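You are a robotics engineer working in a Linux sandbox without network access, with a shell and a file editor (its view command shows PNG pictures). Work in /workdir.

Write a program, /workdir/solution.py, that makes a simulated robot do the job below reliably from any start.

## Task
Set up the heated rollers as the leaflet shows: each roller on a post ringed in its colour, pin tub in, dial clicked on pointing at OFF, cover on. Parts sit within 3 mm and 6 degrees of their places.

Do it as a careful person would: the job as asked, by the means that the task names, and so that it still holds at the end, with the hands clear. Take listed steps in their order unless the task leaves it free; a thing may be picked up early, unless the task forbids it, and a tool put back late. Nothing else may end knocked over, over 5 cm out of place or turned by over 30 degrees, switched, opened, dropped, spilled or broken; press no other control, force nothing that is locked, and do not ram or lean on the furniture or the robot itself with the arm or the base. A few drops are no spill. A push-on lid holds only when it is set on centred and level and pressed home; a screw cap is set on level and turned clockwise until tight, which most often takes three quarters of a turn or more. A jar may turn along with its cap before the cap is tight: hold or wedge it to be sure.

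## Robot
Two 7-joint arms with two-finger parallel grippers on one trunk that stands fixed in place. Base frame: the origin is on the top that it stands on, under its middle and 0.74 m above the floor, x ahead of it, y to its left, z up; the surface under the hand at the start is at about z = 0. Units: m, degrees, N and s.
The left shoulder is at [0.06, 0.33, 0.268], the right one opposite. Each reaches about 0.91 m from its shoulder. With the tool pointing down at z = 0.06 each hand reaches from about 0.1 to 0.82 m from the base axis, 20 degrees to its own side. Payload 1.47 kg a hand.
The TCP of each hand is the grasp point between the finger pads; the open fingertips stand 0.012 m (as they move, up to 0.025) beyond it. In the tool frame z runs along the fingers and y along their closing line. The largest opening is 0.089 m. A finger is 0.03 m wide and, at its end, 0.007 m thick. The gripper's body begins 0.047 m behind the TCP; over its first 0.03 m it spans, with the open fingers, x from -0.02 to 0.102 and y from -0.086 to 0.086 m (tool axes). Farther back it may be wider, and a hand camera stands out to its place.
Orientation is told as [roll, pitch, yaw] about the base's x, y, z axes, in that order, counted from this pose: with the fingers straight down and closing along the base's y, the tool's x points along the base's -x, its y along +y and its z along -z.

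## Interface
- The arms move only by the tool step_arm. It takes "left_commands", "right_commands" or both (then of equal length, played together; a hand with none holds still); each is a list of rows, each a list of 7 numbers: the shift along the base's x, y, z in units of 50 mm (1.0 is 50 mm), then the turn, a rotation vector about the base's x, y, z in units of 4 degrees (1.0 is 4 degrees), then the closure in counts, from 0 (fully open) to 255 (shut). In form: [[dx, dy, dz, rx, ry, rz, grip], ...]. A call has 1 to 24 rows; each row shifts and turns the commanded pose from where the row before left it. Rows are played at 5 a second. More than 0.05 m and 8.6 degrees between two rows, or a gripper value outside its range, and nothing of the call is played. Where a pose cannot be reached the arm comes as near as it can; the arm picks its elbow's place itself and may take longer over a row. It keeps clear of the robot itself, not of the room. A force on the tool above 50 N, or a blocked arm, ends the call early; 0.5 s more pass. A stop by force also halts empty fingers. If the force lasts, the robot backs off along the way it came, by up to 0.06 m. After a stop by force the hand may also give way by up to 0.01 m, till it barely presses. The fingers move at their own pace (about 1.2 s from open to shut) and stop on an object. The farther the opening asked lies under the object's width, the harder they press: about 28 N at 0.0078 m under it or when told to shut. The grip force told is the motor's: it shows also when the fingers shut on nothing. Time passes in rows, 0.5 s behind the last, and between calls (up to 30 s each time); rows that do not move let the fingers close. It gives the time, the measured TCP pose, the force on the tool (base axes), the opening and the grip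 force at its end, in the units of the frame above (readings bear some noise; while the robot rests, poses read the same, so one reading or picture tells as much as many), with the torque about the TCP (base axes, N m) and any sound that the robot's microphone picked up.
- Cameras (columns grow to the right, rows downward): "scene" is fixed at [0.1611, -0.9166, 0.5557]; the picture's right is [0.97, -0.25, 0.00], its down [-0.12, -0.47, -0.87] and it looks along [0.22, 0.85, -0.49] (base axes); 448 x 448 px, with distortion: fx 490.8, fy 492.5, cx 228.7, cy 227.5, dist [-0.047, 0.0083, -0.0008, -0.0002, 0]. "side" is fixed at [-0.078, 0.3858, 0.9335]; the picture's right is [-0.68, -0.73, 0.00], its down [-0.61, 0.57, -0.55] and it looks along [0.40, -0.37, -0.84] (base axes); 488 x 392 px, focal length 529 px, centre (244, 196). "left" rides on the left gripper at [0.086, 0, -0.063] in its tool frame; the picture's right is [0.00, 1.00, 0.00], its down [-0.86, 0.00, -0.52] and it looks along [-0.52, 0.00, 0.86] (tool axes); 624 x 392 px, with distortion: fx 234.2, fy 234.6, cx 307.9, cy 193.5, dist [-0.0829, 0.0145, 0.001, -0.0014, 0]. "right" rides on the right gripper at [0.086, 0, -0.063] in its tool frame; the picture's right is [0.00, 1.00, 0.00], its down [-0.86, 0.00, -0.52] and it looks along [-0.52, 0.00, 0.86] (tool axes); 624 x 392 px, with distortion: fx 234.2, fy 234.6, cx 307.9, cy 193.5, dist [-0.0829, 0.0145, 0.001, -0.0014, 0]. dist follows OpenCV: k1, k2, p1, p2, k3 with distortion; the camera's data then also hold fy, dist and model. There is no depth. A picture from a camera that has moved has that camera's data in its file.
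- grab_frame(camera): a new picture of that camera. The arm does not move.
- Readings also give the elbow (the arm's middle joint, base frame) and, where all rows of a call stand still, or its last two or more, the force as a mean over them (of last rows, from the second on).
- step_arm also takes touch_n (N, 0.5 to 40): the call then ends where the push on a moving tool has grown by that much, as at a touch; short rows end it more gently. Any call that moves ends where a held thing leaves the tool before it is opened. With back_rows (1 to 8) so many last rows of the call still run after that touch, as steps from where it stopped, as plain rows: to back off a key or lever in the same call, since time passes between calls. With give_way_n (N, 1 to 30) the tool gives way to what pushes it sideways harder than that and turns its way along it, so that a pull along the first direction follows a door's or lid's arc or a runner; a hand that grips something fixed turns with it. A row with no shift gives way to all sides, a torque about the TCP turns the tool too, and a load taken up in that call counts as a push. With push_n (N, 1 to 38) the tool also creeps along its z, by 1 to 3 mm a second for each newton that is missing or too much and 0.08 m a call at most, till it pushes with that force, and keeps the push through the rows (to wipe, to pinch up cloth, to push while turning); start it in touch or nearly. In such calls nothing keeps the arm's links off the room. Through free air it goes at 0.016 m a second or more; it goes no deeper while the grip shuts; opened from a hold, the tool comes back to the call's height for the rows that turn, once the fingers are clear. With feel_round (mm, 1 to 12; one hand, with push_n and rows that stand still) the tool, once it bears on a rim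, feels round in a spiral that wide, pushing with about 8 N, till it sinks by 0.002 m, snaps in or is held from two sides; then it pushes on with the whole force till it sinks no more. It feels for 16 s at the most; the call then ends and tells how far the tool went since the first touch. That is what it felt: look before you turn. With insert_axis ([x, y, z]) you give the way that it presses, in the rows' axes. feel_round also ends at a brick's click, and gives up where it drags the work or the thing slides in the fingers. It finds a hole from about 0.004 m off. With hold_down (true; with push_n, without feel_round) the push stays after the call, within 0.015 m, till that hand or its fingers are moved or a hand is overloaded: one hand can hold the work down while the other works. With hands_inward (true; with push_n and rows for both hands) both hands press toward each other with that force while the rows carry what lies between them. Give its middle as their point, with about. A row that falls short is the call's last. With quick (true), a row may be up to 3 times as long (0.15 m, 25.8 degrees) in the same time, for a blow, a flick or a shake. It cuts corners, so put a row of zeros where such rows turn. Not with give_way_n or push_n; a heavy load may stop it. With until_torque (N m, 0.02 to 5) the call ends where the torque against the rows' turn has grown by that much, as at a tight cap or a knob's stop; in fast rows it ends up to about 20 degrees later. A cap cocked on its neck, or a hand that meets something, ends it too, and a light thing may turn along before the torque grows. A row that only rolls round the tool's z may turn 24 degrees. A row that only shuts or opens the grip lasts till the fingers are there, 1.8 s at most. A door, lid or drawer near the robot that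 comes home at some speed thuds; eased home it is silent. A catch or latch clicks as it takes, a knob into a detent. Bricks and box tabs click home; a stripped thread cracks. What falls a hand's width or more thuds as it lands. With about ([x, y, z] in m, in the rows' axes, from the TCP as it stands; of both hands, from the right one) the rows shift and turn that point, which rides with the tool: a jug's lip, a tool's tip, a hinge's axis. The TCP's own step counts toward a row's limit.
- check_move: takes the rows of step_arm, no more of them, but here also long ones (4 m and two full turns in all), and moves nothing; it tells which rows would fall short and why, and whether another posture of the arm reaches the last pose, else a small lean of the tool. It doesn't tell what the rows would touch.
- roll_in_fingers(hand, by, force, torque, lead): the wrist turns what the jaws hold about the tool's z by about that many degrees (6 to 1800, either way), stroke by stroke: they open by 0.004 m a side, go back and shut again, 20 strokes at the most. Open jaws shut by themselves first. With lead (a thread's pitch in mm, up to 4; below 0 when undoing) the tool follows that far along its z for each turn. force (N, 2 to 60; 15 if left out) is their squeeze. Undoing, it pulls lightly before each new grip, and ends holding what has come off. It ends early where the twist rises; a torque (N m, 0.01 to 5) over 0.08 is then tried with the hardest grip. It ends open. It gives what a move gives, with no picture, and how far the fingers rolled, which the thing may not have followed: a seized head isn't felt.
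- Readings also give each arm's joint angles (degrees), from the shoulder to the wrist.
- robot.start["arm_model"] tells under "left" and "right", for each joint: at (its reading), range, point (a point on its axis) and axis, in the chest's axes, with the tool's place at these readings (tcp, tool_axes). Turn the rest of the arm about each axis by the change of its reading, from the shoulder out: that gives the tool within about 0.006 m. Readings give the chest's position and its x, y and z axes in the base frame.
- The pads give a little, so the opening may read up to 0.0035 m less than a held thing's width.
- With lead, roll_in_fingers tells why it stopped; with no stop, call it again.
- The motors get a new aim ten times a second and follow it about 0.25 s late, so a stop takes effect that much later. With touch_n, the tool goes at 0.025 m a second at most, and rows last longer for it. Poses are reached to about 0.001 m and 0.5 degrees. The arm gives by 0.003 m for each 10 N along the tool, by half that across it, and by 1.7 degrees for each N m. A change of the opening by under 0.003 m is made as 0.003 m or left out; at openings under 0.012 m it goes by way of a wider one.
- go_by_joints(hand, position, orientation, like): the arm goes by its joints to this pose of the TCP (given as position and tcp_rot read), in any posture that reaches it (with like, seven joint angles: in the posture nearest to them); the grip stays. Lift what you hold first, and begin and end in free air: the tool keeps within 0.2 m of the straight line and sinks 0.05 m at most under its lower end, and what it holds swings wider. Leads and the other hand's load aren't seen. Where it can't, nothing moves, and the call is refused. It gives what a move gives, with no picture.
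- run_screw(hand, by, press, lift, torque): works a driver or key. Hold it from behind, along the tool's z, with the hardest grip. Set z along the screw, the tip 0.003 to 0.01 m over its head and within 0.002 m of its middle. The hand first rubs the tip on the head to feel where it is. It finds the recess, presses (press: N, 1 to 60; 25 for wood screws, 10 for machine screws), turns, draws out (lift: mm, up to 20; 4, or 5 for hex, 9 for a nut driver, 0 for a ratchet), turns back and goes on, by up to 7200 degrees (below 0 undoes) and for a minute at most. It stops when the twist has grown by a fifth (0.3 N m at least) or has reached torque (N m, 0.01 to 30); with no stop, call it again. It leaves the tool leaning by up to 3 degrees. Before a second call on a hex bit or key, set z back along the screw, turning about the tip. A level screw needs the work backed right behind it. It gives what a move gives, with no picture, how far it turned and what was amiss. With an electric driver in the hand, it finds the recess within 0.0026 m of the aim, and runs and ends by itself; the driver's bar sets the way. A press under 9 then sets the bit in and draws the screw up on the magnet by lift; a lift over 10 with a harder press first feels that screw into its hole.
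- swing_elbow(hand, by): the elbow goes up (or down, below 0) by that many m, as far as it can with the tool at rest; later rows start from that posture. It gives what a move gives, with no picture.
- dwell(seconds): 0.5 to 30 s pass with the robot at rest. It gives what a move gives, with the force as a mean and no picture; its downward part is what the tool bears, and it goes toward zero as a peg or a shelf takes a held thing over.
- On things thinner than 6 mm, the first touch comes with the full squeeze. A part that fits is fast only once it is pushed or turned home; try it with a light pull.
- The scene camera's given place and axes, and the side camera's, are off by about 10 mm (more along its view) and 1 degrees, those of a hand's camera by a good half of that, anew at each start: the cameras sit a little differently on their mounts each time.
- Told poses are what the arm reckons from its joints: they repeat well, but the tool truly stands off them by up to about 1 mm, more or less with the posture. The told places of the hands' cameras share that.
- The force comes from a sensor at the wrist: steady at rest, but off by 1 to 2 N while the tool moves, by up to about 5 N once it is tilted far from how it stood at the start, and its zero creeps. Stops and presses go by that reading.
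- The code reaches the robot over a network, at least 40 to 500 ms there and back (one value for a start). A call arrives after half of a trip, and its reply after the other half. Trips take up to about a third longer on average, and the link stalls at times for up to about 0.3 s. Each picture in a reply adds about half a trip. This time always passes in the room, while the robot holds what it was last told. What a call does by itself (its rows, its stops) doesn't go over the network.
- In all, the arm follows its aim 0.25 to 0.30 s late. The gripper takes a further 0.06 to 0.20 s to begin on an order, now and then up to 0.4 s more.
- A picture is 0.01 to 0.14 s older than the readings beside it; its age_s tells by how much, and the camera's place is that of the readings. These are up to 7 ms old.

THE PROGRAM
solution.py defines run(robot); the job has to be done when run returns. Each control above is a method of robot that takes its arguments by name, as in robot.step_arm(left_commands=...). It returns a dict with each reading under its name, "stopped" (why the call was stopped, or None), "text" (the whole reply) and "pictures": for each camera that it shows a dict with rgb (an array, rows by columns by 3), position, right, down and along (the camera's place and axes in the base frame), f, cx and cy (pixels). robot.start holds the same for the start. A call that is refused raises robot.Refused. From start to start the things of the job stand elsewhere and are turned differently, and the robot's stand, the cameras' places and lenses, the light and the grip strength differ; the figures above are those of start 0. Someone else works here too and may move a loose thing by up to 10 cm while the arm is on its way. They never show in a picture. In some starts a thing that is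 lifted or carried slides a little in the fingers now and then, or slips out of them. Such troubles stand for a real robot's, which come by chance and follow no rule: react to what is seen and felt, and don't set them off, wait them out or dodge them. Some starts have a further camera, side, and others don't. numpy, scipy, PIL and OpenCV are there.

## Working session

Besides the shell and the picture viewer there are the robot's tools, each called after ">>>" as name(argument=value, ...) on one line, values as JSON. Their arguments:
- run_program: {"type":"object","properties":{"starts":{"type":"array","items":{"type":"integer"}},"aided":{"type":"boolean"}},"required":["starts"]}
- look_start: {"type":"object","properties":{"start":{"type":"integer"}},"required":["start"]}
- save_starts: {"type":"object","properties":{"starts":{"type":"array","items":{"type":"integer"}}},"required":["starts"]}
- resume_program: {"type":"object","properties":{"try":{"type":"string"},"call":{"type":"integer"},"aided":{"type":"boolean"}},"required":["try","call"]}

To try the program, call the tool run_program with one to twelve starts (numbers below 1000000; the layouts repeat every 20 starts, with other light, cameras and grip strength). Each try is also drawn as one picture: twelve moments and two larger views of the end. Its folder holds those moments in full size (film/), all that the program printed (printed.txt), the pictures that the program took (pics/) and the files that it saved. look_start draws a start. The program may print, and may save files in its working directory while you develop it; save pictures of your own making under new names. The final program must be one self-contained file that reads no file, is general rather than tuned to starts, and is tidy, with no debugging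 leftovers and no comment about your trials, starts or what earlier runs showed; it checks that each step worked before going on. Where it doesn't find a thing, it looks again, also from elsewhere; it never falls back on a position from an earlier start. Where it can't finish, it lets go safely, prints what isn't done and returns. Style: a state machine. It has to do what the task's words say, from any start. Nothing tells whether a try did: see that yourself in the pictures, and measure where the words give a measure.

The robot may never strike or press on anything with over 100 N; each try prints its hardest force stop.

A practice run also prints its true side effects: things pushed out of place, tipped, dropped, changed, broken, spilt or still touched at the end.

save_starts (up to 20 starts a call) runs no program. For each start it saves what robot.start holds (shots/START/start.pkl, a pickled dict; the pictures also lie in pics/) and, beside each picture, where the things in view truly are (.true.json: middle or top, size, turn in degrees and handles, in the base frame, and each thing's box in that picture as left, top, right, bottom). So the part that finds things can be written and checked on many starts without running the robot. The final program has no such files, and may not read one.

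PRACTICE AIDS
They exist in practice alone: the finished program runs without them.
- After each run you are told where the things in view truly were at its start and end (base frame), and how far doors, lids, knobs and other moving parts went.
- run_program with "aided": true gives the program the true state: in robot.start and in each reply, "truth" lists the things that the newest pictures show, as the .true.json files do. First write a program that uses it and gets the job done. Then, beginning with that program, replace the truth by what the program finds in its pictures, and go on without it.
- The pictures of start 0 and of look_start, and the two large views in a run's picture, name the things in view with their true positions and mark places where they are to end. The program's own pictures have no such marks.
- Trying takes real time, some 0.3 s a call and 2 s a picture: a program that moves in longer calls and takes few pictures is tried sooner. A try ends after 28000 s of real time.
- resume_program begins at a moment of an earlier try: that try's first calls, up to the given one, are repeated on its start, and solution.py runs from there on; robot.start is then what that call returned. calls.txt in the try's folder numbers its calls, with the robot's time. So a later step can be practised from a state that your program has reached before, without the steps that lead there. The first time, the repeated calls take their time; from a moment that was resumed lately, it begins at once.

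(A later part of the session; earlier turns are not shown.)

```bash
cd /workdir/dev; cat src/60_arm.py
```

```text
# ---------------------------------------------------------------- the arms

ROW_SHIFT, ROW_TURN, MOST_ROWS = 0.05, np.radians(4), 24
CAMERA_MOUNT = Pose((0.086, 0, -0.063), turn(Y_AXIS * np.radians(-31.1)) @ turn(UP * np.pi / 2))

# Balls that cover the hand, as x, y, z and radius in the tool frame, and the radii of those along the arm.
HAND_BALLS = np.array([[0, 0, -0.145, 0.05], [0, 0.035, -0.075, 0.045], [0, -0.035, -0.075, 0.045],
                       [0, 0.035, -0.01, 0.035], [0, -0.035, -0.01, 0.035], [0.087, 0, -0.065, 0.028],
                       [-0.045, 0, -0.11, 0.032]])
ARM_RADII = np.array([0.055, 0.065, 0.075, 0.06, 0.055, 0.052, 0.052, 0.052, 0.06, 0.05, 0.045])
MAST = [Cylinder(Pose(), 0.065, 0, 0.12), rod(0.12 * UP, np.array([-0.11, 0, 0.5]), 0.03),
        Cylinder(Pose(-0.05 * X_AXIS), 0.11, 0.5, 0.9)]

# The column under a shoulder as radii and heights; the space round it that its own arm and the other arm
# may refuse to enter; and the space that neither enters at all.
LEFT_COLUMN_FOOT = np.array([0.06, 0.33, 0])
COLUMN = [(0.064, 0, 0.012), (0.05, 0, 0.21), (0.07, 0.2, 0.33)]
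OWN_KEEP_OUT = [(0.082, 0, 0.11), (0.066, 0.11, 0.2), (0.07, 0.2, 0.33)]
OTHER_KEEP_OUT = [(0.082, 0, 0.17), (0.133, 0.17, 0.34)]
LEAST_KEEP_OUT = [(0.062, 0, 0.2), (0.07, 0.2, 0.33)]
UPPER_ARM, FOREARM, WRIST = slice(0, 3), slice(3, 6), slice(8, 11)


class Trouble(Exception):
    """A step did not work out."""


def is_flipped(posture):
    return bool(posture[5] < 0)


class Chain:
    """One arm's kinematics, for many postures at once."""

    def __init__(self, start, side):
        model = start["arm_model"][side]
        chest = Pose(start["chest position"], np.transpose(start["chest axes"]))
        self.given, self.limits = np.radians(model["at"]), np.radians(model["range"])
        self.points, self.axes = chest.at(model["point"]), unit(model["axis"]) @ chest.R.T
        self.tool = chest @ Pose(model["tcp"], Rotation.from_matrix(np.transpose(model["tool_axes"])).as_matrix())
        self.shoulder = self.points[0]

    def forward(self, q):
        """The tool's places and axes, and the joints' places and axes."""
        R, shift = np.tile(np.eye(3), (len(q), 1, 1)), np.zeros((len(q), 3))
        joints, axes = np.empty((2, len(q), 7, 3))
        for j, angle in enumerate((q - self.given).T[..., None, None]):
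            joints[:, j], axes[:, j] = R @ self.points[j] + shift, R @ self.axes[j]
            cross = np.cross(np.eye(3), self.axes[j])
            R = R @ (np.eye(3) + np.sin(angle) * cross + (1 - np.cos(angle)) * (cross @ cross))
            shift = joints[:, j] - R @ self.points[j]
        return R @ self.tool.p + shift, R @ self.tool.R, joints, axes

    def pose(self, q):
        p, R = self.forward(q[None])[:2]
        return Pose(p[0], R[0])

    def reach(self, q, p, R, rounds, held_joints=()):
        """The postures that the least joint motion takes from q to these tool poses, and which got there."""
        q = q.copy()
        for _ in range(rounds):
            place, axes_now, joints, axes = self.forward(q)
            spin = Rotation.from_matrix(R @ axes_now.transpose(0, 2, 1)).as_rotvec()
            error = np.c_[p - place, 0.3 * spin]
            J = np.concatenate([np.cross(axes, place[:, None] - joints), 0.3 * axes], 2)
            J[:, list(held_joints)] = 0
            step = (J @ np.linalg.solve(J.transpose(0, 2, 1) @ J + 1e-4 * np.eye(6), error[..., None]))[..., 0]
            q += step / np.maximum(1, np.abs(step).max(1, keepdims=True) / 0.5)
        return q, np.linalg.norm(error, axis=1) < 5e-4

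    def postures(self, p, R):
        """Several postures for each tool pose: which pose each belongs to, and the postures."""
        wrists = ((0, 70), (90, 40), (-90, 40), (180, -50))
        seeds = np.radians([[0, -10, swivel, 120, *wrist, 0] for swivel in (0, -30, 30, -60, 60) for wrist in wrists])
        owner = np.repeat(np.arange(len(p)), len(seeds))
        q, p, R = np.tile(seeds, (len(p), 1)), p[owner], R[owner]
        for _ in range(2):
            place, axes = self.forward(q)[:2]
            now, wanted = place - self.shoulder, p - 0.2 * R[:, :, 2] - self.shoulder
            q[:, 0] += self.axes[0, 2] * (np.arctan2(wanted[:, 1], wanted[:, 0]) - np.arctan2(now[:, 1], now[:, 0]))
        place, axes, _, joint_axes = self.forward(q)
        q[:, 6] = np.arctan2((np.cross(axes[:, :, 0], R[:, :, 0]) * joint_axes[:, 6]).sum(1),
                             (axes[:, :, 0] * R[:, :, 0]).sum(1))
        q, there = self.reach(q, p, R, 16, held_joints=[2])
        q[:, ::2] = (q[:, ::2] + np.pi) % (2 * np.pi) - np.pi
        there &= self.play(q) > 0
        return owner[there], q[there]

    def play(self, q):
        """How far the postures stay from the joints' limits, less a reserve."""
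        return np.minimum(q - self.limits[:, 0], self.limits[:, 1] - q).min(1) - np.radians(6)

    def strain(self, q):
        """A cost that is lowest with the elbow up and bent, the wrist unflipped and no joint near its limits."""
        return (0.6 * np.abs(q[:, 2]) + 0.25 * np.abs(q[:, 4]) + 4 * np.maximum(0, 0.25 - self.play(q))
                + 1.5 * np.maximum(0, 0.35 - np.abs(q[:, 5])) + np.maximum(0, -q[:, 1] - 0.9)
                + 3 * np.maximum(0, 1.05 - q[:, 3]) + 1.3 * (q[:, 5] < 0))

    def balls(self, q, hand_balls=HAND_BALLS):
        """The middles of the balls along the arm and of those on the hand."""
        p, R, joints, axes = self.forward(q)
        upper_end, elbow, wrist = joints[:, 2], joints[:, 3], joints[:, 4]
        back = axes[:, 4] * np.sign(self.axes[4] @ (self.points[3] - self.points[4]))
        forearm = [wrist + back * length for length in (0.24, 0.18, 0.12, 0.06, 0)]
        arm = [0.35 * self.shoulder + 0.65 * upper_end, upper_end, elbow, (elbow + forearm[0]) / 2, *forearm,
               p - 0.247 * R[:, :, 2], p - 0.2 * R[:, :, 2]]
        return np.stack(arm, 1), p[:, None] + hand_balls[:, :3] @ R.transpose(0, 2, 1)

    def room(self, q, solids, hand_balls=None):
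        """The least gap from the arm to the solids and to itself; with hand_balls, the hand's gap counts too."""
        carried = HAND_BALLS if hand_balls is None else hand_balls
        arm, hand = self.balls(q, carried)

        def gap(first, first_radii, second, second_radii):
            apart = np.linalg.norm(first[:, :, None] - second[:, None], axis=-1)
            return (apart - first_radii[:, None] - second_radii).min((1, 2))

        gaps = [(distances(solids, arm, 0.14) - ARM_RADII).min(1),
                gap(hand, carried[:, 3], arm[:, :FOREARM.stop], ARM_RADII[:FOREARM.stop]),
                gap(arm[:, WRIST], ARM_RADII[WRIST], arm[:, UPPER_ARM], ARM_RADII[UPPER_ARM])]
        if hand_balls is not None:
            gaps.append((distances(solids, hand, 0.12) - carried[:, 3]).min(1))
        return np.min(gaps, 0)

    def follow(self, q, shift, solids):
        """The postures after a straight shift of the tool, and the least gap on the way (-1 where it fails)."""
        p, R = self.forward(q)[:2]
        gap = self.room(q, solids)
        for share in np.linspace(0, 1, int(np.abs(shift).max() / 0.04) + 2)[1:]:
            q, there = self.reach(q, p + share * shift, R, 4)
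            gap = np.minimum(gap, np.where(there & (self.play(q) > 0), self.room(q, solids), -1))
        return q, gap

    def is_clear(self, stops, solids, hand_balls, margin):
        """Whether the way by the joints through these postures keeps the margin. It may be as tight as it is
        at the first and the last, but only near them."""
        way = np.concatenate([np.linspace(a, b, int(np.abs(b - a).max() / 0.06) + 3) for a, b in zip(stops, stops[1:])])
        gaps = self.room(way, solids, hand_balls)
        gain = 0.02 * np.r_[0, np.abs(np.diff(way, axis=0)).max(1).cumsum()]
        return (gaps > np.minimum(np.minimum(gaps[0] + gain, gaps[-1] + gain[-1] - gain) - 0.005, margin)).all()

    def stages(self, start, end, loaded):
        """Postures along the way by the joints, so close that the tool goes nearly straight between them
        and, with a load, tilts no more between them than at them."""
        way = np.linspace(start, end, 31)
        p, R = self.forward(way)[:2]
        tilts = np.degrees(np.arccos(np.clip(-R[:, 2, 2], -1, 1)))
        stray = np.linalg.norm(p[:, None] - np.linspace(p[0], p[-1], 30), axis=2).min(1).max()
        if loaded and tilts.max() > max(tilts[0], tilts[-1]) + 2:
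            middle = way[tilts.argmax()]
        elif stray > 0.15 or p[:, 2].min() < min(p[0, 2], p[-1, 2]) - 0.035:
            middle = max(way[[15, 10, 20]], key=lambda q: min(abs(q[5]), 0.3))
        else:
            return [end]
        return self.stages(start, middle, loaded) + self.stages(middle, end, loaded)

    def routes(self, start, end, solids, hand_balls, way_back=()):
        """Lists of postures that lead from start to end with room to spare, the shortest first.
        way_back are the postures through which the arm came to start, the latest first."""
        def raised(share, wrist_from=None):
            q = start + share * (end - start)
            wrist = (0, np.radians(80), q[6]) if wrist_from is None else wrist_from[4:]
            return np.r_[q[0], np.radians([-12, 0, 112]), wrist]

        loaded = len(hand_balls) > len(HAND_BALLS)
        p, R = self.forward(np.array([start, end]))[:2]
        over_start, over_end = self.reach(np.array([start, end]), p + 0.08 * UP, R, 6)[0]
        usual = [[], [over_start], [over_end], [over_start, over_end],
                 [raised(0.5)], [raised(0)], [raised(1)], [raised(0), raised(1)], [raised(0, start)],
                 [raised(1, end)], [raised(0, start), raised(1, end)], [raised(0.5, start), raised(0.5, end)],
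                 [raised(0, start), raised(0, end), raised(1, end)]]
        shares = np.random.default_rng(0).uniform(-0.1, 1.1, (60, 7))
        others = start + shares * (end - start) - np.outer(np.linspace(0, 0.4, 60), np.eye(7)[1])
        lifted = [[over_start, *between, over_end] for between in usual[4:]]
        retraced = [[*way_back[:k + 1], *between] for k in range(len(way_back)) for between in usual]
        for ways, margin, least_play in ((usual + [[q] for q in others] + lifted, 0.012, 0), (retraced, 0.006, -0.05)):
            for stops in ([start, *between, end] for between in ways):
                if ((self.play(np.array(stops))[1:-1] > least_play).all()
                        and not (loaded and len(set(map(is_flipped, stops))) > 1)
                        and self.is_clear(stops, solids, hand_balls, margin)):
                    yield [q for a, b in zip(stops, stops[1:]) for q in self.stages(a, b, loaded)]


class Arm:
    """One arm of the robot with its gripper and camera, and its newest readings."""

    def __init__(self, robot, side):
        self.robot, self.side = robot, side
        self.chain = Chain(robot.start, side)
        self.camera = None
        self.closure, self.heard, self.failures, self.way_back = 0, "", [], []
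        self.read(robot.start)

    def read(self, reply):
        angles = reply[self.side + "_tcp_rot"]
        self.pose = Pose(reply[self.side + "_position"],
                         Rotation.from_euler("xyz", angles, degrees=True).as_matrix() @ TOOL_DOWN)
        self.posture = np.radians(reply[self.side + "_joint angles"])
        self.opening = reply[self.side + "_gripper_width"]
        self.stopped = reply.get("stopped")
        self.heard += str(reply.get("heard", ""))

    def column(self, shape=COLUMN):
        return [Cylinder(Pose(self.chain.shoulder * (1, 1, 0)), *sizes) for sizes in shape]

    def links(self, margin=0):
        arm, hand = self.chain.balls(self.posture[None])
        radii = np.r_[ARM_RADII, HAND_BALLS[:, 3]] + margin
        return [Cylinder(Pose(middle), r, -r, r) for middle, r in zip(np.r_[arm[0], hand[0]], radii)]

    def shun(self, tool, posture=None):
        """Note that this tool pose has failed: from that posture, or else whatever the posture."""
        self.failures.append((tool, posture))

    def has_failed(self, tool, posture=None):
        return any((q is None or posture is not None and np.abs(q - posture).max() < 0.7)
                   and np.linalg.norm(tool.step_to(failed) / np.repeat([0.02, 0.4], 3)) < 1
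                   for failed, q in self.failures)

    def row(self, step):
        return [*map(float, np.r_[step[:3] / ROW_SHIFT, step[3:] / ROW_TURN]), self.closure]

    def rows(self, goal, pace):
        step = self.pose.step_to(goal)
        count = np.ceil(max(np.linalg.norm(step[:3]) / pace, np.linalg.norm(step[3:]) / np.radians(6), 1))
        count = int(min(count, MOST_ROWS))
        return [self.row(step / count)] * count

    def play(self, rows, **options):
        try:
            self.read(self.robot.step_arm(**{self.side + "_commands": rows}, **options))
        except self.robot.Refused as refusal:
            raise Trouble(f"a move was refused: {refusal}")

    def stay(self, count=1, **options):
        self.play([[0, 0, 0, 0, 0, 0, self.closure]] * count, **options)

    def can_move(self, *goals):
        """Whether the robot would take the tool through these poses."""
        rows = [self.row(start.step_to(end) / 4) for start, end in zip((self.pose,) + goals, goals) for _ in range(4)]
        return f"{self.side} hand would fall short" not in self.robot.check_move(**{self.side + "_commands": rows})

    def can_reach(self, tool):
        """Whether the robot knows any posture for this tool pose."""
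        reply = self.robot.check_move(**{self.side + "_commands": [self.row(self.pose.step_to(tool))]})
        return "no clear posture" not in reply["text"]

    def move(self, goal, pace=0.03):
        """Go straight through free air."""
        self.play(self.rows(goal, pace))
        if self.stopped or np.linalg.norm(self.pose.p - goal.p) > 0.008:
            raise Trouble(f"the {self.side} hand did not arrive ({self.stopped})")

    def move_through(self, *stops):
        for stop in stops:
            if np.linalg.norm(stop.p - self.pose.p) > 0.002:
                self.move(stop)

    def feel(self, goal, newtons, pace=0.004):
        """Go straight and slowly, till something is touched. Tells whether it was."""
        self.play(self.rows(goal, pace), touch_n=newtons)
        held_back = not self.stopped and np.linalg.norm(self.pose.p - goal.p) > 0.002
        if held_back:
            self.play([self.row(goal.step_to(self.pose))])
        return held_back or bool(self.stopped)

    def grip(self, opening):
        self.closure = int(np.clip(round(255 * (1 - opening / FULL_OPENING)), 0, 255))
        self.stay()

    def go(self, posture, tool):
        """One stretch by the joints. Tells whether the robot took it; if it is stopped, it backs off a little."""
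        start = self.posture
        with warnings.catch_warnings():
            warnings.filterwarnings("ignore", "Gimbal lock")
            angles = Rotation.from_matrix(tool.R @ TOOL_DOWN).as_euler("xyz", degrees=True)
        try:
            self.read(self.robot.go_by_joints(hand=self.side, position=tool.p.tolist(), orientation=angles.tolist(),
                                              like=np.degrees(posture).tolist()))
        except self.robot.Refused:
            return False
        self.way_back = [start] + self.way_back[:3]
        if self.stopped:
            trouble = Trouble(f"the {self.side} arm was stopped on its way ({self.stopped})")
            back = start - self.posture
            self.play(self.rows(self.chain.pose(self.posture + back / max(1, np.abs(back).max() / 0.3)), 0.02))
            raise trouble
        return True

    def swing(self, posture, tool, solids, hand_balls):
        """Go by the joints to a posture and its tool pose. Tells whether a way was open."""
        for _ in range(3):
            start = self.posture
            for route in islice(self.chain.routes(start, posture, solids, hand_balls, self.way_back), 8):
                if all(self.go(q, self.chain.pose(q)) for q in route[:-1]) and self.go(posture, tool):
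                    return True
                if self.posture is not start:
                    break
            else:
                break
        return False

    def swing_to_any(self, tools, solids, hand_balls=HAND_BALLS):
        """Go to the handiest of these tool poses. Tells whether one could be reached."""
        p, R = np.array([tool.p for tool in tools]), np.array([tool.R for tool in tools])
        owner, q = self.chain.postures(p, R)
        if not len(q):
            return False
        cost = self.chain.strain(q) + 0.3 * np.abs(q - self.posture).max(1) + 3 * (1 + R[owner, 2, 2])
        cost[self.chain.room(q, solids, hand_balls) < 0.02] = np.inf
        best = np.unique(cost.round(3), return_index=True)[1][:5]
        return any(self.swing(q[i], tools[owner[i]], solids, hand_balls) for i in best if cost[i] < np.inf)

    def look(self, solids=()):
        self.stay()
        picture = self.robot.grab_frame(camera=self.side)["pictures"][self.side]
        self.camera = self.camera or Camera(neutral_gain([picture]))
        return View(picture, self.camera, self.pose, self.opening, solids)


def view_poses(eye, target, headings):
    """Tool poses that put the camera at eye, looking at target, with the picture's top toward each heading."""
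    along = unit(np.subtract(target, eye))
    poses = []
    for heading in headings:
        right = unit(np.cross(along, [np.cos(heading), np.sin(heading), 0]))
        poses.append(Pose(eye, np.c_[right, np.cross(along, right), along]) @ CAMERA_MOUNT.inverse())
    return poses
```

>>> run_program(starts=[1000,1021,1042,1063,1085,1106,1127,1149,1171,1193,1216,1237], aided=false)

```text
start 1000: the program ran to its end; ended at 765 s after 491 calls; force stops 0; side effects: none; picture: runs/028_start1000/film.png
truly, at the start (base frame, m): roller heater middle [0.275, -0.077, 0.051], turned -144.0 degrees; pink hair roller middle [0.422, 0.35, 0.042], turned -90.0 degrees; pink hair roller middle [0.314, 0.216, 0.042], turned 170.0 degrees; pink hair roller middle [0.291, 0.361, 0.042], turned 159.0 degrees; purple hair roller middle [0.443, 0.276, 0.042], turned 28.0 degrees; purple hair roller middle [0.487, 0.172, 0.035], turned 5.0 degrees; purple hair roller middle [0.234, 0.287, 0.042], turned -10.0 degrees; purple hair roller middle [0.233, 0.161, 0.042], turned 18.0 degrees; teal hair roller middle [0.403, 0.189, 0.042], turned -146.0 degrees; teal hair roller middle [0.351, 0.324, 0.042], turned -173.0 degrees; teal hair roller middle [0.34, 0.152, 0.042], turned -90.0 degrees; teal hair roller middle [0.34, 0.284, 0.042], turned -90.0 degrees; pin tub middle [0.245, -0.331, 0.033], turned -90.0 degrees; roller cover middle [0.399, -0.401, 0.065], turned -90.0 degrees; heat dial middle [0.271, -0.436, 0.017], turned -88.0 degrees; roller set leaflet middle [0.601, 0.001, 0.133], turned -88.0 degrees
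truly, at the end (base frame, m): roller heater middle [0.275, -0.077, 0.051], turned -144.0 degrees; pink hair roller middle [0.399, -0.057, 0.084], turned -101.0 degrees; pink hair roller middle [0.285, -0.139, 0.084], turned 81.0 degrees; pink hair roller middle [0.342, -0.098, 0.084], turned 97.0 degrees; purple hair roller middle [0.33, -0.035, 0.084], turned -56.0 degrees; purple hair roller middle [0.239, -0.1, 0.084], turned -47.0 degrees; purple hair roller middle [0.376, -0.002, 0.084], turned -66.0 degrees; purple hair roller middle [0.286, -0.068, 0.084], turned 8.0 degrees; teal hair roller middle [0.253, -0.022, 0.084], turned -170.0 degrees; teal hair roller middle [0.344, 0.043, 0.084], turned -176.0 degrees; teal hair roller middle [0.207, -0.055, 0.084], turned -114.0 degrees; teal hair roller middle [0.298, 0.011, 0.084], turned -109.0 degrees; pin tub middle [0.205, -0.192, 0.067], turned -25.0 degrees; roller cover middle [0.31, -0.052, 0.099], turned 36.0 degrees; heat dial middle [0.145, -0.109, 0.051], turned -144.0 degrees; pink t-shirt middle [0.388, 0.531, 0.048], its own corners (two of the hem, then the upper outer ends) [[0.38, 0.625, 0.008], [0.407, 0.521, 0.006], [0.259, 0.611, 0.016], [0.448, 0.6, 0.005]], the middle of its top edge [0.356, 0.42, 0.008], 12% lying open
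The heated rollers are set up.

start 1021: the program ran to its end; ended at 1012 s after 654 calls; force stops 0; side effects: none; picture: runs/028_start1021/film.png
truly, at the start (base frame, m): roller heater middle [0.343, -0.088, 0.051], turned -87.0 degrees; pink hair roller middle [0.422, 0.35, 0.042], turned -90.0 degrees; pink hair roller middle [0.312, 0.226, 0.042], turned -134.0 degrees; pink hair roller middle [0.285, 0.36, 0.042], turned 35.0 degrees; purple hair roller middle [0.43, 0.256, 0.042], turned 107.0 degrees; purple hair roller middle [0.404, 0.131, 0.042], turned 30.0 degrees; purple hair roller middle [0.258, 0.284, 0.042], turned -90.0 degrees; purple hair roller middle [0.239, 0.176, 0.042], turned 125.0 degrees; teal hair roller middle [0.42, 0.197, 0.042], turned -171.0 degrees; teal hair roller middle [0.36, 0.346, 0.042], turned -19.0 degrees; teal hair roller middle [0.32, 0.103, 0.033], turned 115.0 degrees; teal hair roller middle [0.376, 0.265, 0.042], turned -80.0 degrees; pin tub middle [0.245, -0.331, 0.033], turned -90.0 degrees; roller cover middle [0.399, -0.401, 0.065], turned -90.0 degrees; heat dial middle [0.266, -0.447, 0.017], turned 161.0 degrees; roller set leaflet middle [0.61, -0.075, 0.133], turned -90.0 degrees
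truly, at the end (base frame, m): roller heater middle [0.343, -0.088, 0.051], turned -87.0 degrees; pink hair roller middle [0.394, 0.027, 0.084], turned -86.0 degrees; pink hair roller middle [0.401, -0.113, 0.084], turned 148.0 degrees; pink hair roller middle [0.397, -0.042, 0.084], turned -12.0 degrees; purple hair roller middle [0.344, -0.13, 0.084], turned 94.0 degrees; purple hair roller middle [0.335, 0.039, 0.084], turned 1.0 degrees; purple hair roller middle [0.338, -0.018, 0.084], turned -60.0 degrees; purple hair roller middle [0.341, -0.074, 0.084], turned 127.0 degrees; teal hair roller middle [0.282, -0.02, 0.084], turned -174.0 degrees; teal hair roller middle [0.279, 0.036, 0.084], turned -26.0 degrees; teal hair roller middle [0.288, -0.133, 0.084], turned -67.0 degrees; teal hair roller middle [0.285, -0.077, 0.084], turned -96.0 degrees; pin tub middle [0.402, -0.209, 0.067], turned -82.0 degrees; roller cover middle [0.341, -0.047, 0.099], turned -87.0 degrees; heat dial middle [0.3, -0.214, 0.051], turned -87.0 degrees; pink t-shirt middle [0.388, 0.531, 0.048], its own corners (two of the hem, then the upper outer ends) [[0.38, 0.625, 0.008], [0.407, 0.521, 0.006], [0.259, 0.611, 0.016], [0.448, 0.6, 0.005]], the middle of its top edge [0.356, 0.42, 0.008], 12% lying open
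carry: the left hand did not arrive (stopped in row 4 (left hand): the held thing left the tool; the commanded pose is now the measured one)
carry: the left arm was stopped on its way (stopped (left hand): the held thing left the tool; the commanded pose is now the measured one)
carry: the right hand did not arrive (stopped in row 4 (right hand): the held thing left the tool; the commanded pose is now the measured one)
The heated rollers are set up.

start 1042: the program ran to its end; ended at 927 s after 547 calls; force stops 0; side effects: none; picture: runs/028_start1042/film.png
truly, at the start (base frame, m): roller heater middle [0.283, -0.063, 0.051], turned 167.0 degrees; pink hair roller middle [0.422, 0.35, 0.042], turned -90.0 degrees; pink hair roller middle [0.358, 0.191, 0.042], turned 14.0 degrees; pink hair roller middle [0.187, 0.397, 0.019], turned 72.0 degrees; purple hair roller middle [0.437, 0.283, 0.042], turned -134.0 degrees; purple hair roller middle [0.422, 0.152, 0.042], turned -90.0 degrees; purple hair roller middle [0.294, 0.329, 0.042], turned -150.0 degrees; purple hair roller middle [0.184, 0.145, 0.016], turned -89.0 degrees; teal hair roller middle [0.422, 0.218, 0.042], turned -90.0 degrees; teal hair roller middle [0.319, 0.389, 0.04], turned -92.0 degrees; teal hair roller middle [0.371, 0.138, 0.042], turned 27.0 degrees; teal hair roller middle [0.325, 0.262, 0.042], turned -50.0 degrees; pin tub middle [0.233, -0.279, 0.033], turned -97.0 degrees; roller cover middle [0.392, -0.394, 0.065], turned -91.0 degrees; heat dial middle [0.258, -0.42, 0.017], turned 53.0 degrees; roller set leaflet middle [0.62, -0.117, 0.133], turned -90.0 degrees
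truly, at the end (base frame, m): roller heater middle [0.283, -0.063, 0.051], turned 167.0 degrees; pink hair roller middle [0.379, -0.143, 0.084], turned -101.0 degrees; pink hair roller middle [0.311, -0.127, 0.084], turned -53.0 degrees; pink hair roller middle [0.243, -0.112, 0.084], turned -59.0 degrees; purple hair roller middle [0.406, -0.089, 0.084], turned -136.0 degrees; purple hair roller middle [0.351, -0.076, 0.084], turned -148.0 degrees; purple hair roller middle [0.297, -0.064, 0.084], turned 118.0 degrees; purple hair roller middle [0.243, -0.052, 0.084], turned -10.0 degrees; teal hair roller middle [0.418, -0.035, 0.084], turned -135.0 degrees; teal hair roller middle [0.255, 0.003, 0.084], turned 61.0 degrees; teal hair roller middle [0.31, -0.01, 0.084], turned -7.0 degrees; teal hair roller middle [0.364, -0.022, 0.084], turned -117.0 degrees; pin tub middle [0.149, -0.085, 0.067], turned -14.0 degrees; roller cover middle [0.325, -0.073, 0.099], turned -13.0 degrees; heat dial middle [0.173, 0.014, 0.051], turned 167.0 degrees; pink t-shirt middle [0.388, 0.532, 0.048], its own corners (two of the hem, then the upper outer ends) [[0.379, 0.626, 0.008], [0.407, 0.522, 0.006], [0.258, 0.612, 0.016], [0.447, 0.602, 0.005]], the middle of its top edge [0.356, 0.422, 0.008], 12% lying open
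The heated rollers are set up.

start 1063: the program ran to its end; ended at 980 s after 530 calls; force stops 0; side effects: none; picture: runs/028_start1063/film.png
truly, at the start (base frame, m): roller heater middle [0.262, -0.154, 0.051], turned -4.0 degrees; pink hair roller middle [0.422, 0.25, 0.042], turned -90.0 degrees; pink hair roller middle [0.362, 0.144, 0.042], turned 2.0 degrees; pink hair roller middle [0.178, 0.252, 0.019], turned -91.0 degrees; purple hair roller middle [0.422, 0.184, 0.042], turned -90.0 degrees; purple hair roller middle [0.387, 0.051, 0.042], turned -67.0 degrees; purple hair roller middle [0.258, 0.184, 0.042], turned -90.0 degrees; purple hair roller middle [0.261, 0.071, 0.042], turned 3.0 degrees; teal hair roller middle [0.412, 0.137, 0.042], turned 75.0 degrees; teal hair roller middle [0.33, 0.261, 0.042], turned -41.0 degrees; teal hair roller middle [0.32, 0.05, 0.042], turned 31.0 degrees; teal hair roller middle [0.348, 0.208, 0.042], turned 147.0 degrees; pin tub middle [0.243, -0.457, 0.033], turned -168.0 degrees; roller cover middle [0.399, -0.501, 0.065], turned -90.0 degrees; heat dial middle [0.267, -0.56, 0.017], turned -56.0 degrees; roller board middle [0.34, 0.151, 0.004], turned -90.0 degrees
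truly, at the end (base frame, m): roller heater middle [0.262, -0.155, 0.051], turned -4.0 degrees; pink hair roller middle [0.153, -0.091, 0.084], turned -83.0 degrees; pink hair roller middle [0.224, -0.096, 0.084], turned -7.0 degrees; pink hair roller middle [0.293, -0.1, 0.084], turned 10.0 degrees; purple hair roller middle [0.191, -0.153, 0.084], turned -148.0 degrees; purple hair roller middle [0.304, -0.159, 0.084], turned -89.0 degrees; purple hair roller middle [0.136, -0.149, 0.084], turned 5.0 degrees; purple hair roller middle [0.247, -0.156, 0.084], turned -22.0 degrees; teal hair roller middle [0.188, -0.208, 0.084], turned -89.0 degrees; teal hair roller middle [0.3, -0.215, 0.084], turned -123.0 degrees; teal hair roller middle [0.133, -0.205, 0.084], turned -143.0 degrees; teal hair roller middle [0.245, -0.212, 0.084], turned 108.0 degrees; pin tub middle [0.388, -0.11, 0.067], turned -95.0 degrees; roller cover middle [0.221, -0.152, 0.099], turned -4.0 degrees; heat dial middle [0.382, -0.212, 0.051], turned -4.0 degrees; pink t-shirt middle [0.388, 0.431, 0.048], its own corners (two of the hem, then the upper outer ends) [[0.38, 0.525, 0.008], [0.407, 0.421, 0.006], [0.259, 0.511, 0.016], [0.448, 0.5, 0.005]], the middle of its top edge [0.355, 0.32, 0.008], 12% lying open
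The heated rollers are set up.

start 1085: the program ran to its end; ended at 1000 s after 564 calls; force stops 0; side effects: none; picture: runs/028_start1085/film.png
truly, at the start (base frame, m): roller heater middle [0.282, -0.145, 0.051], turned -7.0 degrees; pink hair roller middle [0.422, 0.3, 0.042], turned -90.0 degrees; pink hair roller middle [0.374, 0.164, 0.042], turned -94.0 degrees; pink hair roller middle [0.191, 0.33, 0.019], turned 69.0 degrees; purple hair roller middle [0.491, 0.232, 0.016], turned -90.0 degrees; purple hair roller middle [0.492, 0.116, 0.016], turned -89.0 degrees; purple hair roller middle [0.246, 0.247, 0.042], turned 17.0 degrees; purple hair roller middle [0.136, 0.15, 0.034], turned -85.0 degrees; teal hair roller middle [0.422, 0.168, 0.042], turned -90.0 degrees; teal hair roller middle [0.306, 0.273, 0.042], turned -18.0 degrees; teal hair roller middle [0.314, 0.09, 0.042], turned -156.0 degrees; teal hair roller middle [0.314, 0.222, 0.042], turned 87.0 degrees; pin tub middle [0.245, -0.381, 0.033], turned -90.0 degrees; roller cover middle [0.399, -0.451, 0.065], turned -90.0 degrees; heat dial middle [0.211, -0.551, 0.015], turned 90.0 degrees; roller set leaflet middle [0.61, -0.125, 0.133], turned -90.0 degrees
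truly, at the end (base frame, m): roller heater middle [0.282, -0.145, 0.051], turned -7.0 degrees; pink hair roller middle [0.248, -0.084, 0.084], turned 155.0 degrees; pink hair roller middle [0.179, -0.075, 0.084], turned -96.0 degrees; pink hair roller middle [0.317, -0.093, 0.084], turned 26.0 degrees; purple hair roller middle [0.268, -0.146, 0.084], turned 64.0 degrees; purple hair roller middle [0.324, -0.153, 0.084], turned 133.0 degrees; purple hair roller middle [0.212, -0.138, 0.084], turned -38.0 degrees; purple hair roller middle [0.157, -0.131, 0.084], turned -28.0 degrees; teal hair roller middle [0.15, -0.186, 0.084], turned 115.0 degrees; teal hair roller middle [0.261, -0.201, 0.084], turned -114.0 degrees; teal hair roller middle [0.206, -0.194, 0.084], turned -149.0 degrees; teal hair roller middle [0.317, -0.208, 0.084], turned 49.0 degrees; pin tub middle [0.413, -0.11, 0.067], turned -73.0 degrees; roller cover middle [0.242, -0.139, 0.099], turned -7.0 degrees; heat dial middle [0.399, -0.211, 0.051], turned -8.0 degrees; pink t-shirt middle [0.388, 0.481, 0.048], its own corners (two of the hem, then the upper outer ends) [[0.379, 0.575, 0.008], [0.407, 0.471, 0.006], [0.259, 0.562, 0.016], [0.447, 0.55, 0.005]], the middle of its top edge [0.355, 0.371, 0.008], 12% lying open
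The heated rollers are set up.

start 1106: the program ran to its end; ended at 807 s after 561 calls; force stops 0; side effects: none; picture: runs/028_start1106/film.png
truly, at the start (base frame, m): roller heater middle [0.326, -0.076, 0.051], turned 79.0 degrees; pink hair roller middle [0.422, 0.35, 0.042], turned -90.0 degrees; pink hair roller middle [0.34, 0.218, 0.042], turned -90.0 degrees; pink hair roller middle [0.282, 0.353, 0.042], turned 67.0 degrees; purple hair roller middle [0.422, 0.284, 0.042], turned -90.0 degrees; purple hair roller middle [0.437, 0.157, 0.042], turned -145.0 degrees; purple hair roller middle [0.275, 0.298, 0.042], turned 2.0 degrees; purple hair roller middle [0.276, 0.191, 0.042], turned -83.0 degrees; teal hair roller middle [0.448, 0.221, 0.042], turned 94.0 degrees; teal hair roller middle [0.374, 0.386, 0.041], turned 177.0 degrees; teal hair roller middle [0.34, 0.152, 0.042], turned -90.0 degrees; teal hair roller middle [0.364, 0.313, 0.042], turned -102.0 degrees; pin tub middle [0.245, -0.331, 0.033], turned -90.0 degrees; roller cover middle [0.399, -0.401, 0.065], turned -90.0 degrees; heat dial middle [0.231, -0.485, 0.017], turned -98.0 degrees; roller set leaflet middle [0.596, 0.026, 0.133], turned -85.0 degrees
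truly, at the end (base frame, m): roller heater middle [0.326, -0.076, 0.051], turned 79.0 degrees; pink hair roller middle [0.263, -0.107, 0.084], turned -152.0 degrees; pink hair roller middle [0.25, -0.176, 0.084], turned -99.0 degrees; pink hair roller middle [0.276, -0.037, 0.084], turned 15.0 degrees; purple hair roller middle [0.336, -0.036, 0.084], turned -100.0 degrees; purple hair roller middle [0.304, -0.2, 0.084], turned -151.0 degrees; purple hair roller middle [0.314, -0.145, 0.084], turned 46.0 degrees; purple hair roller middle [0.326, -0.091, 0.084], turned -117.0 degrees; teal hair roller middle [0.37, -0.156, 0.084], turned 90.0 degrees; teal hair roller middle [0.391, -0.046, 0.084], turned -117.0 degrees; teal hair roller middle [0.38, -0.101, 0.084], turned -148.0 degrees; teal hair roller middle [0.359, -0.21, 0.084], turned -90.0 degrees; pin tub middle [0.299, 0.055, 0.067], turned -5.0 degrees; roller cover middle [0.319, -0.119, 0.099], turned -101.0 degrees; heat dial middle [0.399, 0.036, 0.051], turned 79.0 degrees; pink t-shirt middle [0.388, 0.531, 0.048], its own corners (two of the hem, then the upper outer ends) [[0.38, 0.625, 0.008], [0.407, 0.521, 0.006], [0.259, 0.611, 0.016], [0.448, 0.6, 0.005]], the middle of its top edge [0.356, 0.42, 0.008], 12% lying open
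approach: the pink roller is no longer where it was
The heated rollers are set up.

start 1127: the program ran to its end; ended at 1145 s after 869 calls; force stops 0; side effects: none; picture: runs/028_start1127/film.png
truly, at the start (base frame, m): roller heater middle [0.256, 0.04, 0.051], turned -90.0 degrees; pink hair roller middle [0.422, 0.45, 0.042], turned -90.0 degrees; pink hair roller middle [0.34, 0.318, 0.042], turned -90.0 degrees; pink hair roller middle [0.273, 0.435, 0.042], turned -92.0 degrees; purple hair roller middle [0.429, 0.395, 0.042], turned -173.0 degrees; purple hair roller middle [0.427, 0.23, 0.042], turned 20.0 degrees; purple hair roller middle [0.258, 0.384, 0.042], turned -90.0 degrees; purple hair roller middle [0.125, 0.251, 0.034], turned -55.0 degrees; teal hair roller middle [0.398, 0.333, 0.042], turned -81.0 degrees; teal hair roller middle [0.34, 0.45, 0.042], turned -90.0 degrees; teal hair roller middle [0.346, 0.273, 0.042], turned 86.0 degrees; teal hair roller middle [0.35, 0.388, 0.042], turned 127.0 degrees; pin tub middle [0.208, -0.186, 0.031], turned -110.0 degrees; roller cover middle [0.399, -0.301, 0.065], turned -90.0 degrees; heat dial middle [0.26, -0.365, 0.017], turned -164.0 degrees; roller set leaflet middle [0.602, 0.06, 0.133], turned -85.0 degrees
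truly, at the end (base frame, m): roller heater middle [0.256, 0.04, 0.051], turned -89.0 degrees; pink hair roller middle [0.312, 0.012, 0.084], turned -118.0 degrees; pink hair roller middle [0.312, 0.082, 0.084], turned -113.0 degrees; pink hair roller middle [0.311, 0.152, 0.084], turned -129.0 degrees; purple hair roller middle [0.253, 0.11, 0.084], turned -176.0 degrees; purple hair roller middle [0.252, 0.166, 0.084], turned -13.0 degrees; purple hair roller middle [0.254, 0.054, 0.084], turned -90.0 degrees; purple hair roller middle [0.254, -0.003, 0.084], turned -90.0 degrees; teal hair roller middle [0.199, -0.003, 0.084], turned -88.0 degrees; teal hair roller middle [0.198, 0.053, 0.084], turned -100.0 degrees; teal hair roller middle [0.197, 0.166, 0.084], turned 48.0 degrees; teal hair roller middle [0.198, 0.11, 0.084], turned 103.0 degrees; pin tub middle [0.31, -0.084, 0.067], turned -168.0 degrees; roller cover middle [0.255, 0.081, 0.099], turned -89.0 degrees; heat dial middle [0.207, -0.084, 0.051], turned -90.0 degrees; pink t-shirt middle [0.388, 0.631, 0.048], its own corners (two of the hem, then the upper outer ends) [[0.379, 0.725, 0.008], [0.407, 0.621, 0.006], [0.259, 0.712, 0.016], [0.447, 0.7, 0.005]], the middle of its top edge [0.355, 0.521, 0.008], 12% lying open
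The heated rollers are set up.

start 1149: the program ran to its end; ended at 848 s after 507 calls; force stops 0; side effects: none; picture: runs/028_start1149/film.png
truly, at the start (base frame, m): roller heater middle [0.297, -0.096, 0.051], turned -165.0 degrees; pink hair roller middle [0.404, 0.357, 0.042], turned 6.0 degrees; pink hair roller middle [0.343, 0.212, 0.042], turned -92.0 degrees; pink hair roller middle [0.266, 0.347, 0.042], turned -92.0 degrees; purple hair roller middle [0.39, 0.269, 0.042], turned -13.0 degrees; purple hair roller middle [0.409, 0.122, 0.042], turned -57.0 degrees; purple hair roller middle [0.264, 0.281, 0.042], turned -92.0 degrees; purple hair roller middle [0.168, 0.2, 0.034], turned -18.0 degrees; teal hair roller middle [0.417, 0.195, 0.042], turned -120.0 degrees; teal hair roller middle [0.354, 0.365, 0.042], turned -74.0 degrees; teal hair roller middle [0.311, 0.086, 0.012], turned -178.0 degrees; teal hair roller middle [0.346, 0.278, 0.042], turned -92.0 degrees; pin tub middle [0.245, -0.331, 0.033], turned -90.0 degrees; roller cover middle [0.399, -0.401, 0.065], turned -90.0 degrees; heat dial middle [0.236, -0.479, 0.017], turned 47.0 degrees; roller board middle [0.344, 0.245, 0.004], turned -92.0 degrees
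truly, at the end (base frame, m): roller heater middle [0.297, -0.096, 0.051], turned -165.0 degrees; pink hair roller middle [0.351, -0.14, 0.084], turned -106.0 degrees; pink hair roller middle [0.284, -0.158, 0.084], turned -90.0 degrees; pink hair roller middle [0.419, -0.122, 0.084], turned -155.0 degrees; purple hair roller middle [0.255, -0.105, 0.084], turned -15.0 degrees; purple hair roller middle [0.309, -0.09, 0.084], turned -69.0 degrees; purple hair roller middle [0.364, -0.076, 0.084], turned -68.0 degrees; purple hair roller middle [0.419, -0.062, 0.084], turned -15.0 degrees; teal hair roller middle [0.404, -0.008, 0.084], turned -123.0 degrees; teal hair roller middle [0.295, -0.036, 0.084], turned -81.0 degrees; teal hair roller middle [0.242, -0.05, 0.084], turned -108.0 degrees; teal hair roller middle [0.35, -0.022, 0.084], turned -119.0 degrees; pin tub middle [0.19, -0.177, 0.067], turned -15.0 degrees; roller cover middle [0.338, -0.085, 0.099], turned 14.0 degrees; heat dial middle [0.164, -0.079, 0.051], turned -167.0 degrees; pink t-shirt middle [0.388, 0.531, 0.048], its own corners (two of the hem, then the upper outer ends) [[0.38, 0.625, 0.008], [0.407, 0.521, 0.006], [0.259, 0.611, 0.016], [0.448, 0.6, 0.005]], the middle of its top edge [0.356, 0.42, 0.008], 12% lying open
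The heated rollers are set up.

start 1171: the program ran to its end; ended at 1208 s after 782 calls; force stops 0; side effects: none; picture: runs/028_start1171/film.png
truly, at the start (base frame, m): roller heater middle [0.295, -0.092, 0.051], turned -14.0 degrees; pink hair roller middle [0.422, 0.35, 0.042], turned -90.0 degrees; pink hair roller middle [0.36, 0.218, 0.042], turned -73.0 degrees; pink hair roller middle [0.258, 0.35, 0.042], turned -90.0 degrees; purple hair roller middle [0.398, 0.281, 0.042], turned -120.0 degrees; purple hair roller middle [0.44, 0.142, 0.042], turned 90.0 degrees; purple hair roller middle [0.183, 0.291, 0.016], turned 88.0 degrees; purple hair roller middle [0.265, 0.184, 0.042], turned -86.0 degrees; teal hair roller middle [0.45, 0.22, 0.042], turned -118.0 degrees; teal hair roller middle [0.342, 0.335, 0.042], turned -99.0 degrees; teal hair roller middle [0.351, 0.09, 0.012], turned -3.0 degrees; teal hair roller middle [0.333, 0.276, 0.042], turned -138.0 degrees; pin tub middle [0.254, -0.286, 0.033], turned -11.0 degrees; roller cover middle [0.429, -0.414, 0.065], turned 9.0 degrees; heat dial middle [0.252, -0.367, 0.017], turned -91.0 degrees; roller set leaflet middle [0.61, -0.075, 0.133], turned -90.0 degrees
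truly, at the end (base frame, m): roller heater middle [0.295, -0.092, 0.051], turned -14.0 degrees; pink hair roller middle [0.2, -0.011, 0.084], turned -97.0 degrees; pink hair roller middle [0.335, -0.044, 0.084], turned -112.0 degrees; pink hair roller middle [0.267, -0.027, 0.084], turned -164.0 degrees; purple hair roller middle [0.172, -0.063, 0.084], turned 176.0 degrees; purple hair roller middle [0.226, -0.077, 0.084], turned 14.0 degrees; purple hair roller middle [0.335, -0.104, 0.084], turned 28.0 degrees; purple hair roller middle [0.281, -0.091, 0.084], turned -158.0 degrees; teal hair roller middle [0.267, -0.145, 0.084], turned 173.0 degrees; teal hair roller middle [0.213, -0.132, 0.084], turned 118.0 degrees; teal hair roller middle [0.158, -0.118, 0.084], turned 55.0 degrees; teal hair roller middle [0.322, -0.158, 0.084], turned 130.0 degrees; pin tub middle [0.428, -0.071, 0.067], turned -69.0 degrees; roller cover middle [0.255, -0.081, 0.099], turned -14.0 degrees; heat dial middle [0.403, -0.171, 0.051], turned -12.0 degrees; pink t-shirt middle [0.388, 0.531, 0.048], its own corners (two of the hem, then the upper outer ends) [[0.38, 0.625, 0.008], [0.407, 0.521, 0.006], [0.259, 0.611, 0.016], [0.448, 0.6, 0.005]], the middle of its top edge [0.356, 0.42, 0.008], 12% lying open
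carry: the right hand did not arrive (stopped in row 5 (right hand): the held thing left the tool; the commanded pose is now the measured one)
carry: the right hand did not arrive (stopped in row 5 (right hand): the held thing left the tool; the commanded pose is now the measured one)
insert: the right hand did not arrive (None)
approach: the dial is no longer where it was
The heated rollers are set up.

start 1193: the program ran to its end; ended at 741 s after 534 calls; force stops 0; side effects: none; picture: runs/028_start1193/film.png
truly, at the start (base frame, m): roller heater middle [0.282, -0.067, 0.051], turned 3.0 degrees; pink hair roller middle [0.392, 0.363, 0.042], turned 148.0 degrees; pink hair roller middle [0.34, 0.218, 0.042], turned -90.0 degrees; pink hair roller middle [0.238, 0.365, 0.042], turned -143.0 degrees; purple hair roller middle [0.407, 0.282, 0.042], turned 95.0 degrees; purple hair roller middle [0.451, 0.161, 0.042], turned 108.0 degrees; purple hair roller middle [0.258, 0.284, 0.042], turned -90.0 degrees; purple hair roller middle [0.151, 0.143, 0.034], turned -30.0 degrees; teal hair roller middle [0.498, 0.227, 0.012], turned 93.0 degrees; teal hair roller middle [0.315, 0.369, 0.042], turned -122.0 degrees; teal hair roller middle [0.375, 0.169, 0.042], turned -91.0 degrees; teal hair roller middle [0.317, 0.288, 0.042], turned -91.0 degrees; pin tub middle [0.236, -0.363, 0.033], turned 171.0 degrees; roller cover middle [0.399, -0.401, 0.065], turned -90.0 degrees; heat dial middle [0.272, -0.456, 0.017], turned -8.0 degrees; roller set leaflet middle [0.613, -0.084, 0.133], turned -91.0 degrees
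truly, at the end (base frame, m): roller heater middle [0.282, -0.067, 0.051], turned 3.0 degrees; pink hair roller middle [0.236, -0.014, 0.084], turned 131.0 degrees; pink hair roller middle [0.307, -0.01, 0.084], turned -119.0 degrees; pink hair roller middle [0.167, -0.018, 0.084], turned -116.0 degrees; purple hair roller middle [0.324, -0.067, 0.084], turned 6.0 degrees; purple hair roller middle [0.212, -0.073, 0.084], turned 106.0 degrees; purple hair roller middle [0.268, -0.07, 0.084], turned -56.0 degrees; purple hair roller middle [0.156, -0.076, 0.084], turned -39.0 degrees; teal hair roller middle [0.326, -0.123, 0.084], turned -36.0 degrees; teal hair roller middle [0.159, -0.132, 0.084], turned -75.0 degrees; teal hair roller middle [0.271, -0.125, 0.084], turned -138.0 degrees; teal hair roller middle [0.215, -0.129, 0.084], turned -99.0 degrees; pin tub middle [0.402, -0.009, 0.067], turned -124.0 degrees; roller cover middle [0.241, -0.069, 0.099], turned 3.0 degrees; heat dial middle [0.408, -0.11, 0.051], turned 3.0 degrees; pink t-shirt middle [0.388, 0.531, 0.048], its own corners (two of the hem, then the upper outer ends) [[0.38, 0.625, 0.008], [0.407, 0.521, 0.006], [0.259, 0.611, 0.016], [0.448, 0.6, 0.005]], the middle of its top edge [0.356, 0.42, 0.008], 12% lying open
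The heated rollers are set up.

start 1216: the program ran to its end; ended at 1002 s after 652 calls; force stops 0; side effects: none; picture: runs/028_start1216/film.png
truly, at the start (base frame, m): roller heater middle [0.296, 0.022, 0.051], turned -83.0 degrees; pink hair roller middle [0.339, 0.456, 0.042], turned 99.0 degrees; pink hair roller middle [0.29, 0.318, 0.042], turned -90.0 degrees; pink hair roller middle [0.208, 0.45, 0.042], turned -90.0 degrees; purple hair roller middle [0.389, 0.375, 0.042], turned 97.0 degrees; purple hair roller middle [0.372, 0.252, 0.042], turned -90.0 degrees; purple hair roller middle [0.208, 0.384, 0.042], turned -90.0 degrees; purple hair roller middle [0.048, 0.244, 0.034], turned 50.0 degrees; teal hair roller middle [0.372, 0.318, 0.042], turned -90.0 degrees; teal hair roller middle [0.264, 0.449, 0.042], turned 55.0 degrees; teal hair roller middle [0.309, 0.233, 0.042], turned 149.0 degrees; teal hair roller middle [0.275, 0.399, 0.042], turned 16.0 degrees; pin tub middle [0.195, -0.231, 0.033], turned -90.0 degrees; roller cover middle [0.349, -0.301, 0.065], turned -90.0 degrees; heat dial middle [0.172, -0.404, 0.017], turned 149.0 degrees; pink t-shirt middle [0.338, 0.631, 0.048], its own corners (two of the hem, then the upper outer ends) [[0.329, 0.725, 0.008], [0.357, 0.621, 0.006], [0.209, 0.712, 0.016], [0.397, 0.7, 0.005]], the middle of its top edge [0.305, 0.521, 0.008], 12% lying open
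truly, at the end (base frame, m): roller heater middle [0.296, 0.022, 0.051], turned -83.0 degrees; pink hair roller middle [0.346, 0.071, 0.084], turned 85.0 degrees; pink hair roller middle [0.355, 0.002, 0.084], turned -140.0 degrees; pink hair roller middle [0.338, 0.14, 0.084], turned -146.0 degrees; purple hair roller middle [0.285, 0.092, 0.084], turned 91.0 degrees; purple hair roller middle [0.292, 0.036, 0.084], turned -104.0 degrees; purple hair roller middle [0.279, 0.147, 0.084], turned -119.0 degrees; purple hair roller middle [0.299, -0.02, 0.084], turned 52.0 degrees; teal hair roller middle [0.242, -0.027, 0.084], turned -116.0 degrees; teal hair roller middle [0.223, 0.14, 0.084], turned 1.0 degrees; teal hair roller middle [0.23, 0.085, 0.084], turned 98.0 degrees; teal hair roller middle [0.236, 0.029, 0.084], turned -62.0 degrees; pin tub middle [0.363, -0.094, 0.067], turned -102.0 degrees; roller cover middle [0.291, 0.063, 0.099], turned -83.0 degrees; heat dial middle [0.261, -0.107, 0.051], turned -84.0 degrees; pink t-shirt middle [0.338, 0.631, 0.048], its own corners (two of the hem, then the upper outer ends) [[0.329, 0.725, 0.008], [0.357, 0.621, 0.006], [0.209, 0.712, 0.016], [0.397, 0.7, 0.005]], the middle of its top edge [0.305, 0.521, 0.008], 12% lying open
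carry: the left arm was stopped on its way (stopped (left hand): the held thing left the tool; the commanded pose is now the measured one)
carry: the left hand did not arrive (stopped in row 5 (left hand): the held thing left the tool; the commanded pose is now the measured one)
The heated rollers are set up.

start 1237: the program ran to its end; ended at 940 s after 552 calls; force stops 0; side effects: none; picture: runs/028_start1237/film.png
truly, at the start (base frame, m): roller heater middle [0.285, 0.018, 0.051], turned -96.0 degrees; pink hair roller middle [0.422, 0.45, 0.042], turned -90.0 degrees; pink hair roller middle [0.315, 0.316, 0.042], turned 2.0 degrees; pink hair roller middle [0.258, 0.45, 0.042], turned -90.0 degrees; purple hair roller middle [0.422, 0.384, 0.042], turned -90.0 degrees; purple hair roller middle [0.402, 0.229, 0.042], turned 85.0 degrees; purple hair roller middle [0.258, 0.384, 0.042], turned -90.0 degrees; purple hair roller middle [0.227, 0.298, 0.042], turned 35.0 degrees; teal hair roller middle [0.444, 0.322, 0.042], turned -61.0 degrees; teal hair roller middle [0.366, 0.438, 0.042], turned 129.0 degrees; teal hair roller middle [0.34, 0.252, 0.042], turned -90.0 degrees; teal hair roller middle [0.311, 0.388, 0.042], turned -60.0 degrees; pin tub middle [0.245, -0.231, 0.033], turned -90.0 degrees; roller cover middle [0.399, -0.301, 0.065], turned -90.0 degrees; heat dial middle [0.248, -0.382, 0.017], turned 154.0 degrees; roller set leaflet middle [0.589, 0.068, 0.133], turned -87.0 degrees
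truly, at the end (base frame, m): roller heater middle [0.285, 0.018, 0.051], turned -96.0 degrees; pink hair roller middle [0.345, 0.054, 0.084], turned 175.0 degrees; pink hair roller middle [0.337, -0.016, 0.084], turned -64.0 degrees; pink hair roller middle [0.353, 0.123, 0.084], turned -148.0 degrees; purple hair roller middle [0.278, -0.024, 0.084], turned -145.0 degrees; purple hair roller middle [0.297, 0.143, 0.084], turned 87.0 degrees; purple hair roller middle [0.285, 0.032, 0.084], turned -106.0 degrees; purple hair roller middle [0.291, 0.087, 0.084], turned 37.0 degrees; teal hair roller middle [0.241, 0.149, 0.084], turned -65.0 degrees; teal hair roller middle [0.235, 0.094, 0.084], turned 117.0 degrees; teal hair roller middle [0.223, -0.017, 0.084], turned -136.0 degrees; teal hair roller middle [0.229, 0.038, 0.084], turned -130.0 degrees; pin tub middle [0.324, -0.112, 0.067], turned -93.0 degrees; roller cover middle [0.289, 0.059, 0.099], turned -96.0 degrees; heat dial middle [0.222, -0.1, 0.051], turned -96.0 degrees; pink t-shirt middle [0.388, 0.631, 0.048], its own corners (two of the hem, then the upper outer ends) [[0.379, 0.725, 0.008], [0.407, 0.621, 0.006], [0.259, 0.712, 0.016], [0.447, 0.7, 0.005]], the middle of its top edge [0.355, 0.521, 0.008], 12% lying open
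carry: the left arm was stopped on its way (stopped (left hand): the held thing left the tool; the commanded pose is now the measured one)
The heated rollers are set up.
```

```bash
cd /workdir/runs; ls 028_start1171 028_start1171/film; ls 028_start1171/pics | wc -l; ls 028_start1171/pics | tail -5; cat 028_start1171/printed.txt | cut -c1-200; tail -150 028_start1171/calls.txt | cut -c1-160 | head -20
```

```text
028_start1171:
calls.txt
film
film.png
pics
printed.txt
solution.py

028_start1171/film:
00_0s.png
01_42s.png
02_111s.png
03_140s.png
04_202s.png
05_283s.png
06_397s.png
07_551s.png
08_761s.png
09_896s.png
10_1066s.png
11_1208s.png
310
829_right.png
832_right.json
832_right.png
835_right.json
835_right.png
carry: the right hand did not arrive (stopped in row 5 (right hand): the held thing left the tool; the commanded pose is now the measured one)
carry: the right hand did not arrive (stopped in row 5 (right hand): the held thing left the tool; the commanded pose is now the measured one)
insert: the right hand did not arrive (None)
approach: the dial is no longer where it was
The heated rollers are set up.
633 999.3 s step_arm
634 1000.1 s step_arm
635 1001.8 s step_arm
636 1002.9 s step_arm
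637 1005.2 s go_by_joints
638 1006.0 s step_arm
639 1006.1 s grab_frame
640 1011.6 s go_by_joints
641 1012.5 s step_arm
642 1012.6 s grab_frame
643 1014.0 s go_by_joints
644 1014.9 s step_arm
645 1015.0 s grab_frame
646 1018.5 s go_by_joints
647 1019.3 s step_arm
648 1019.4 s grab_frame
649 1021.9 s go_by_joints
650 1022.8 s step_arm
651 1022.9 s grab_frame
652 1027.2 s go_by_joints
```

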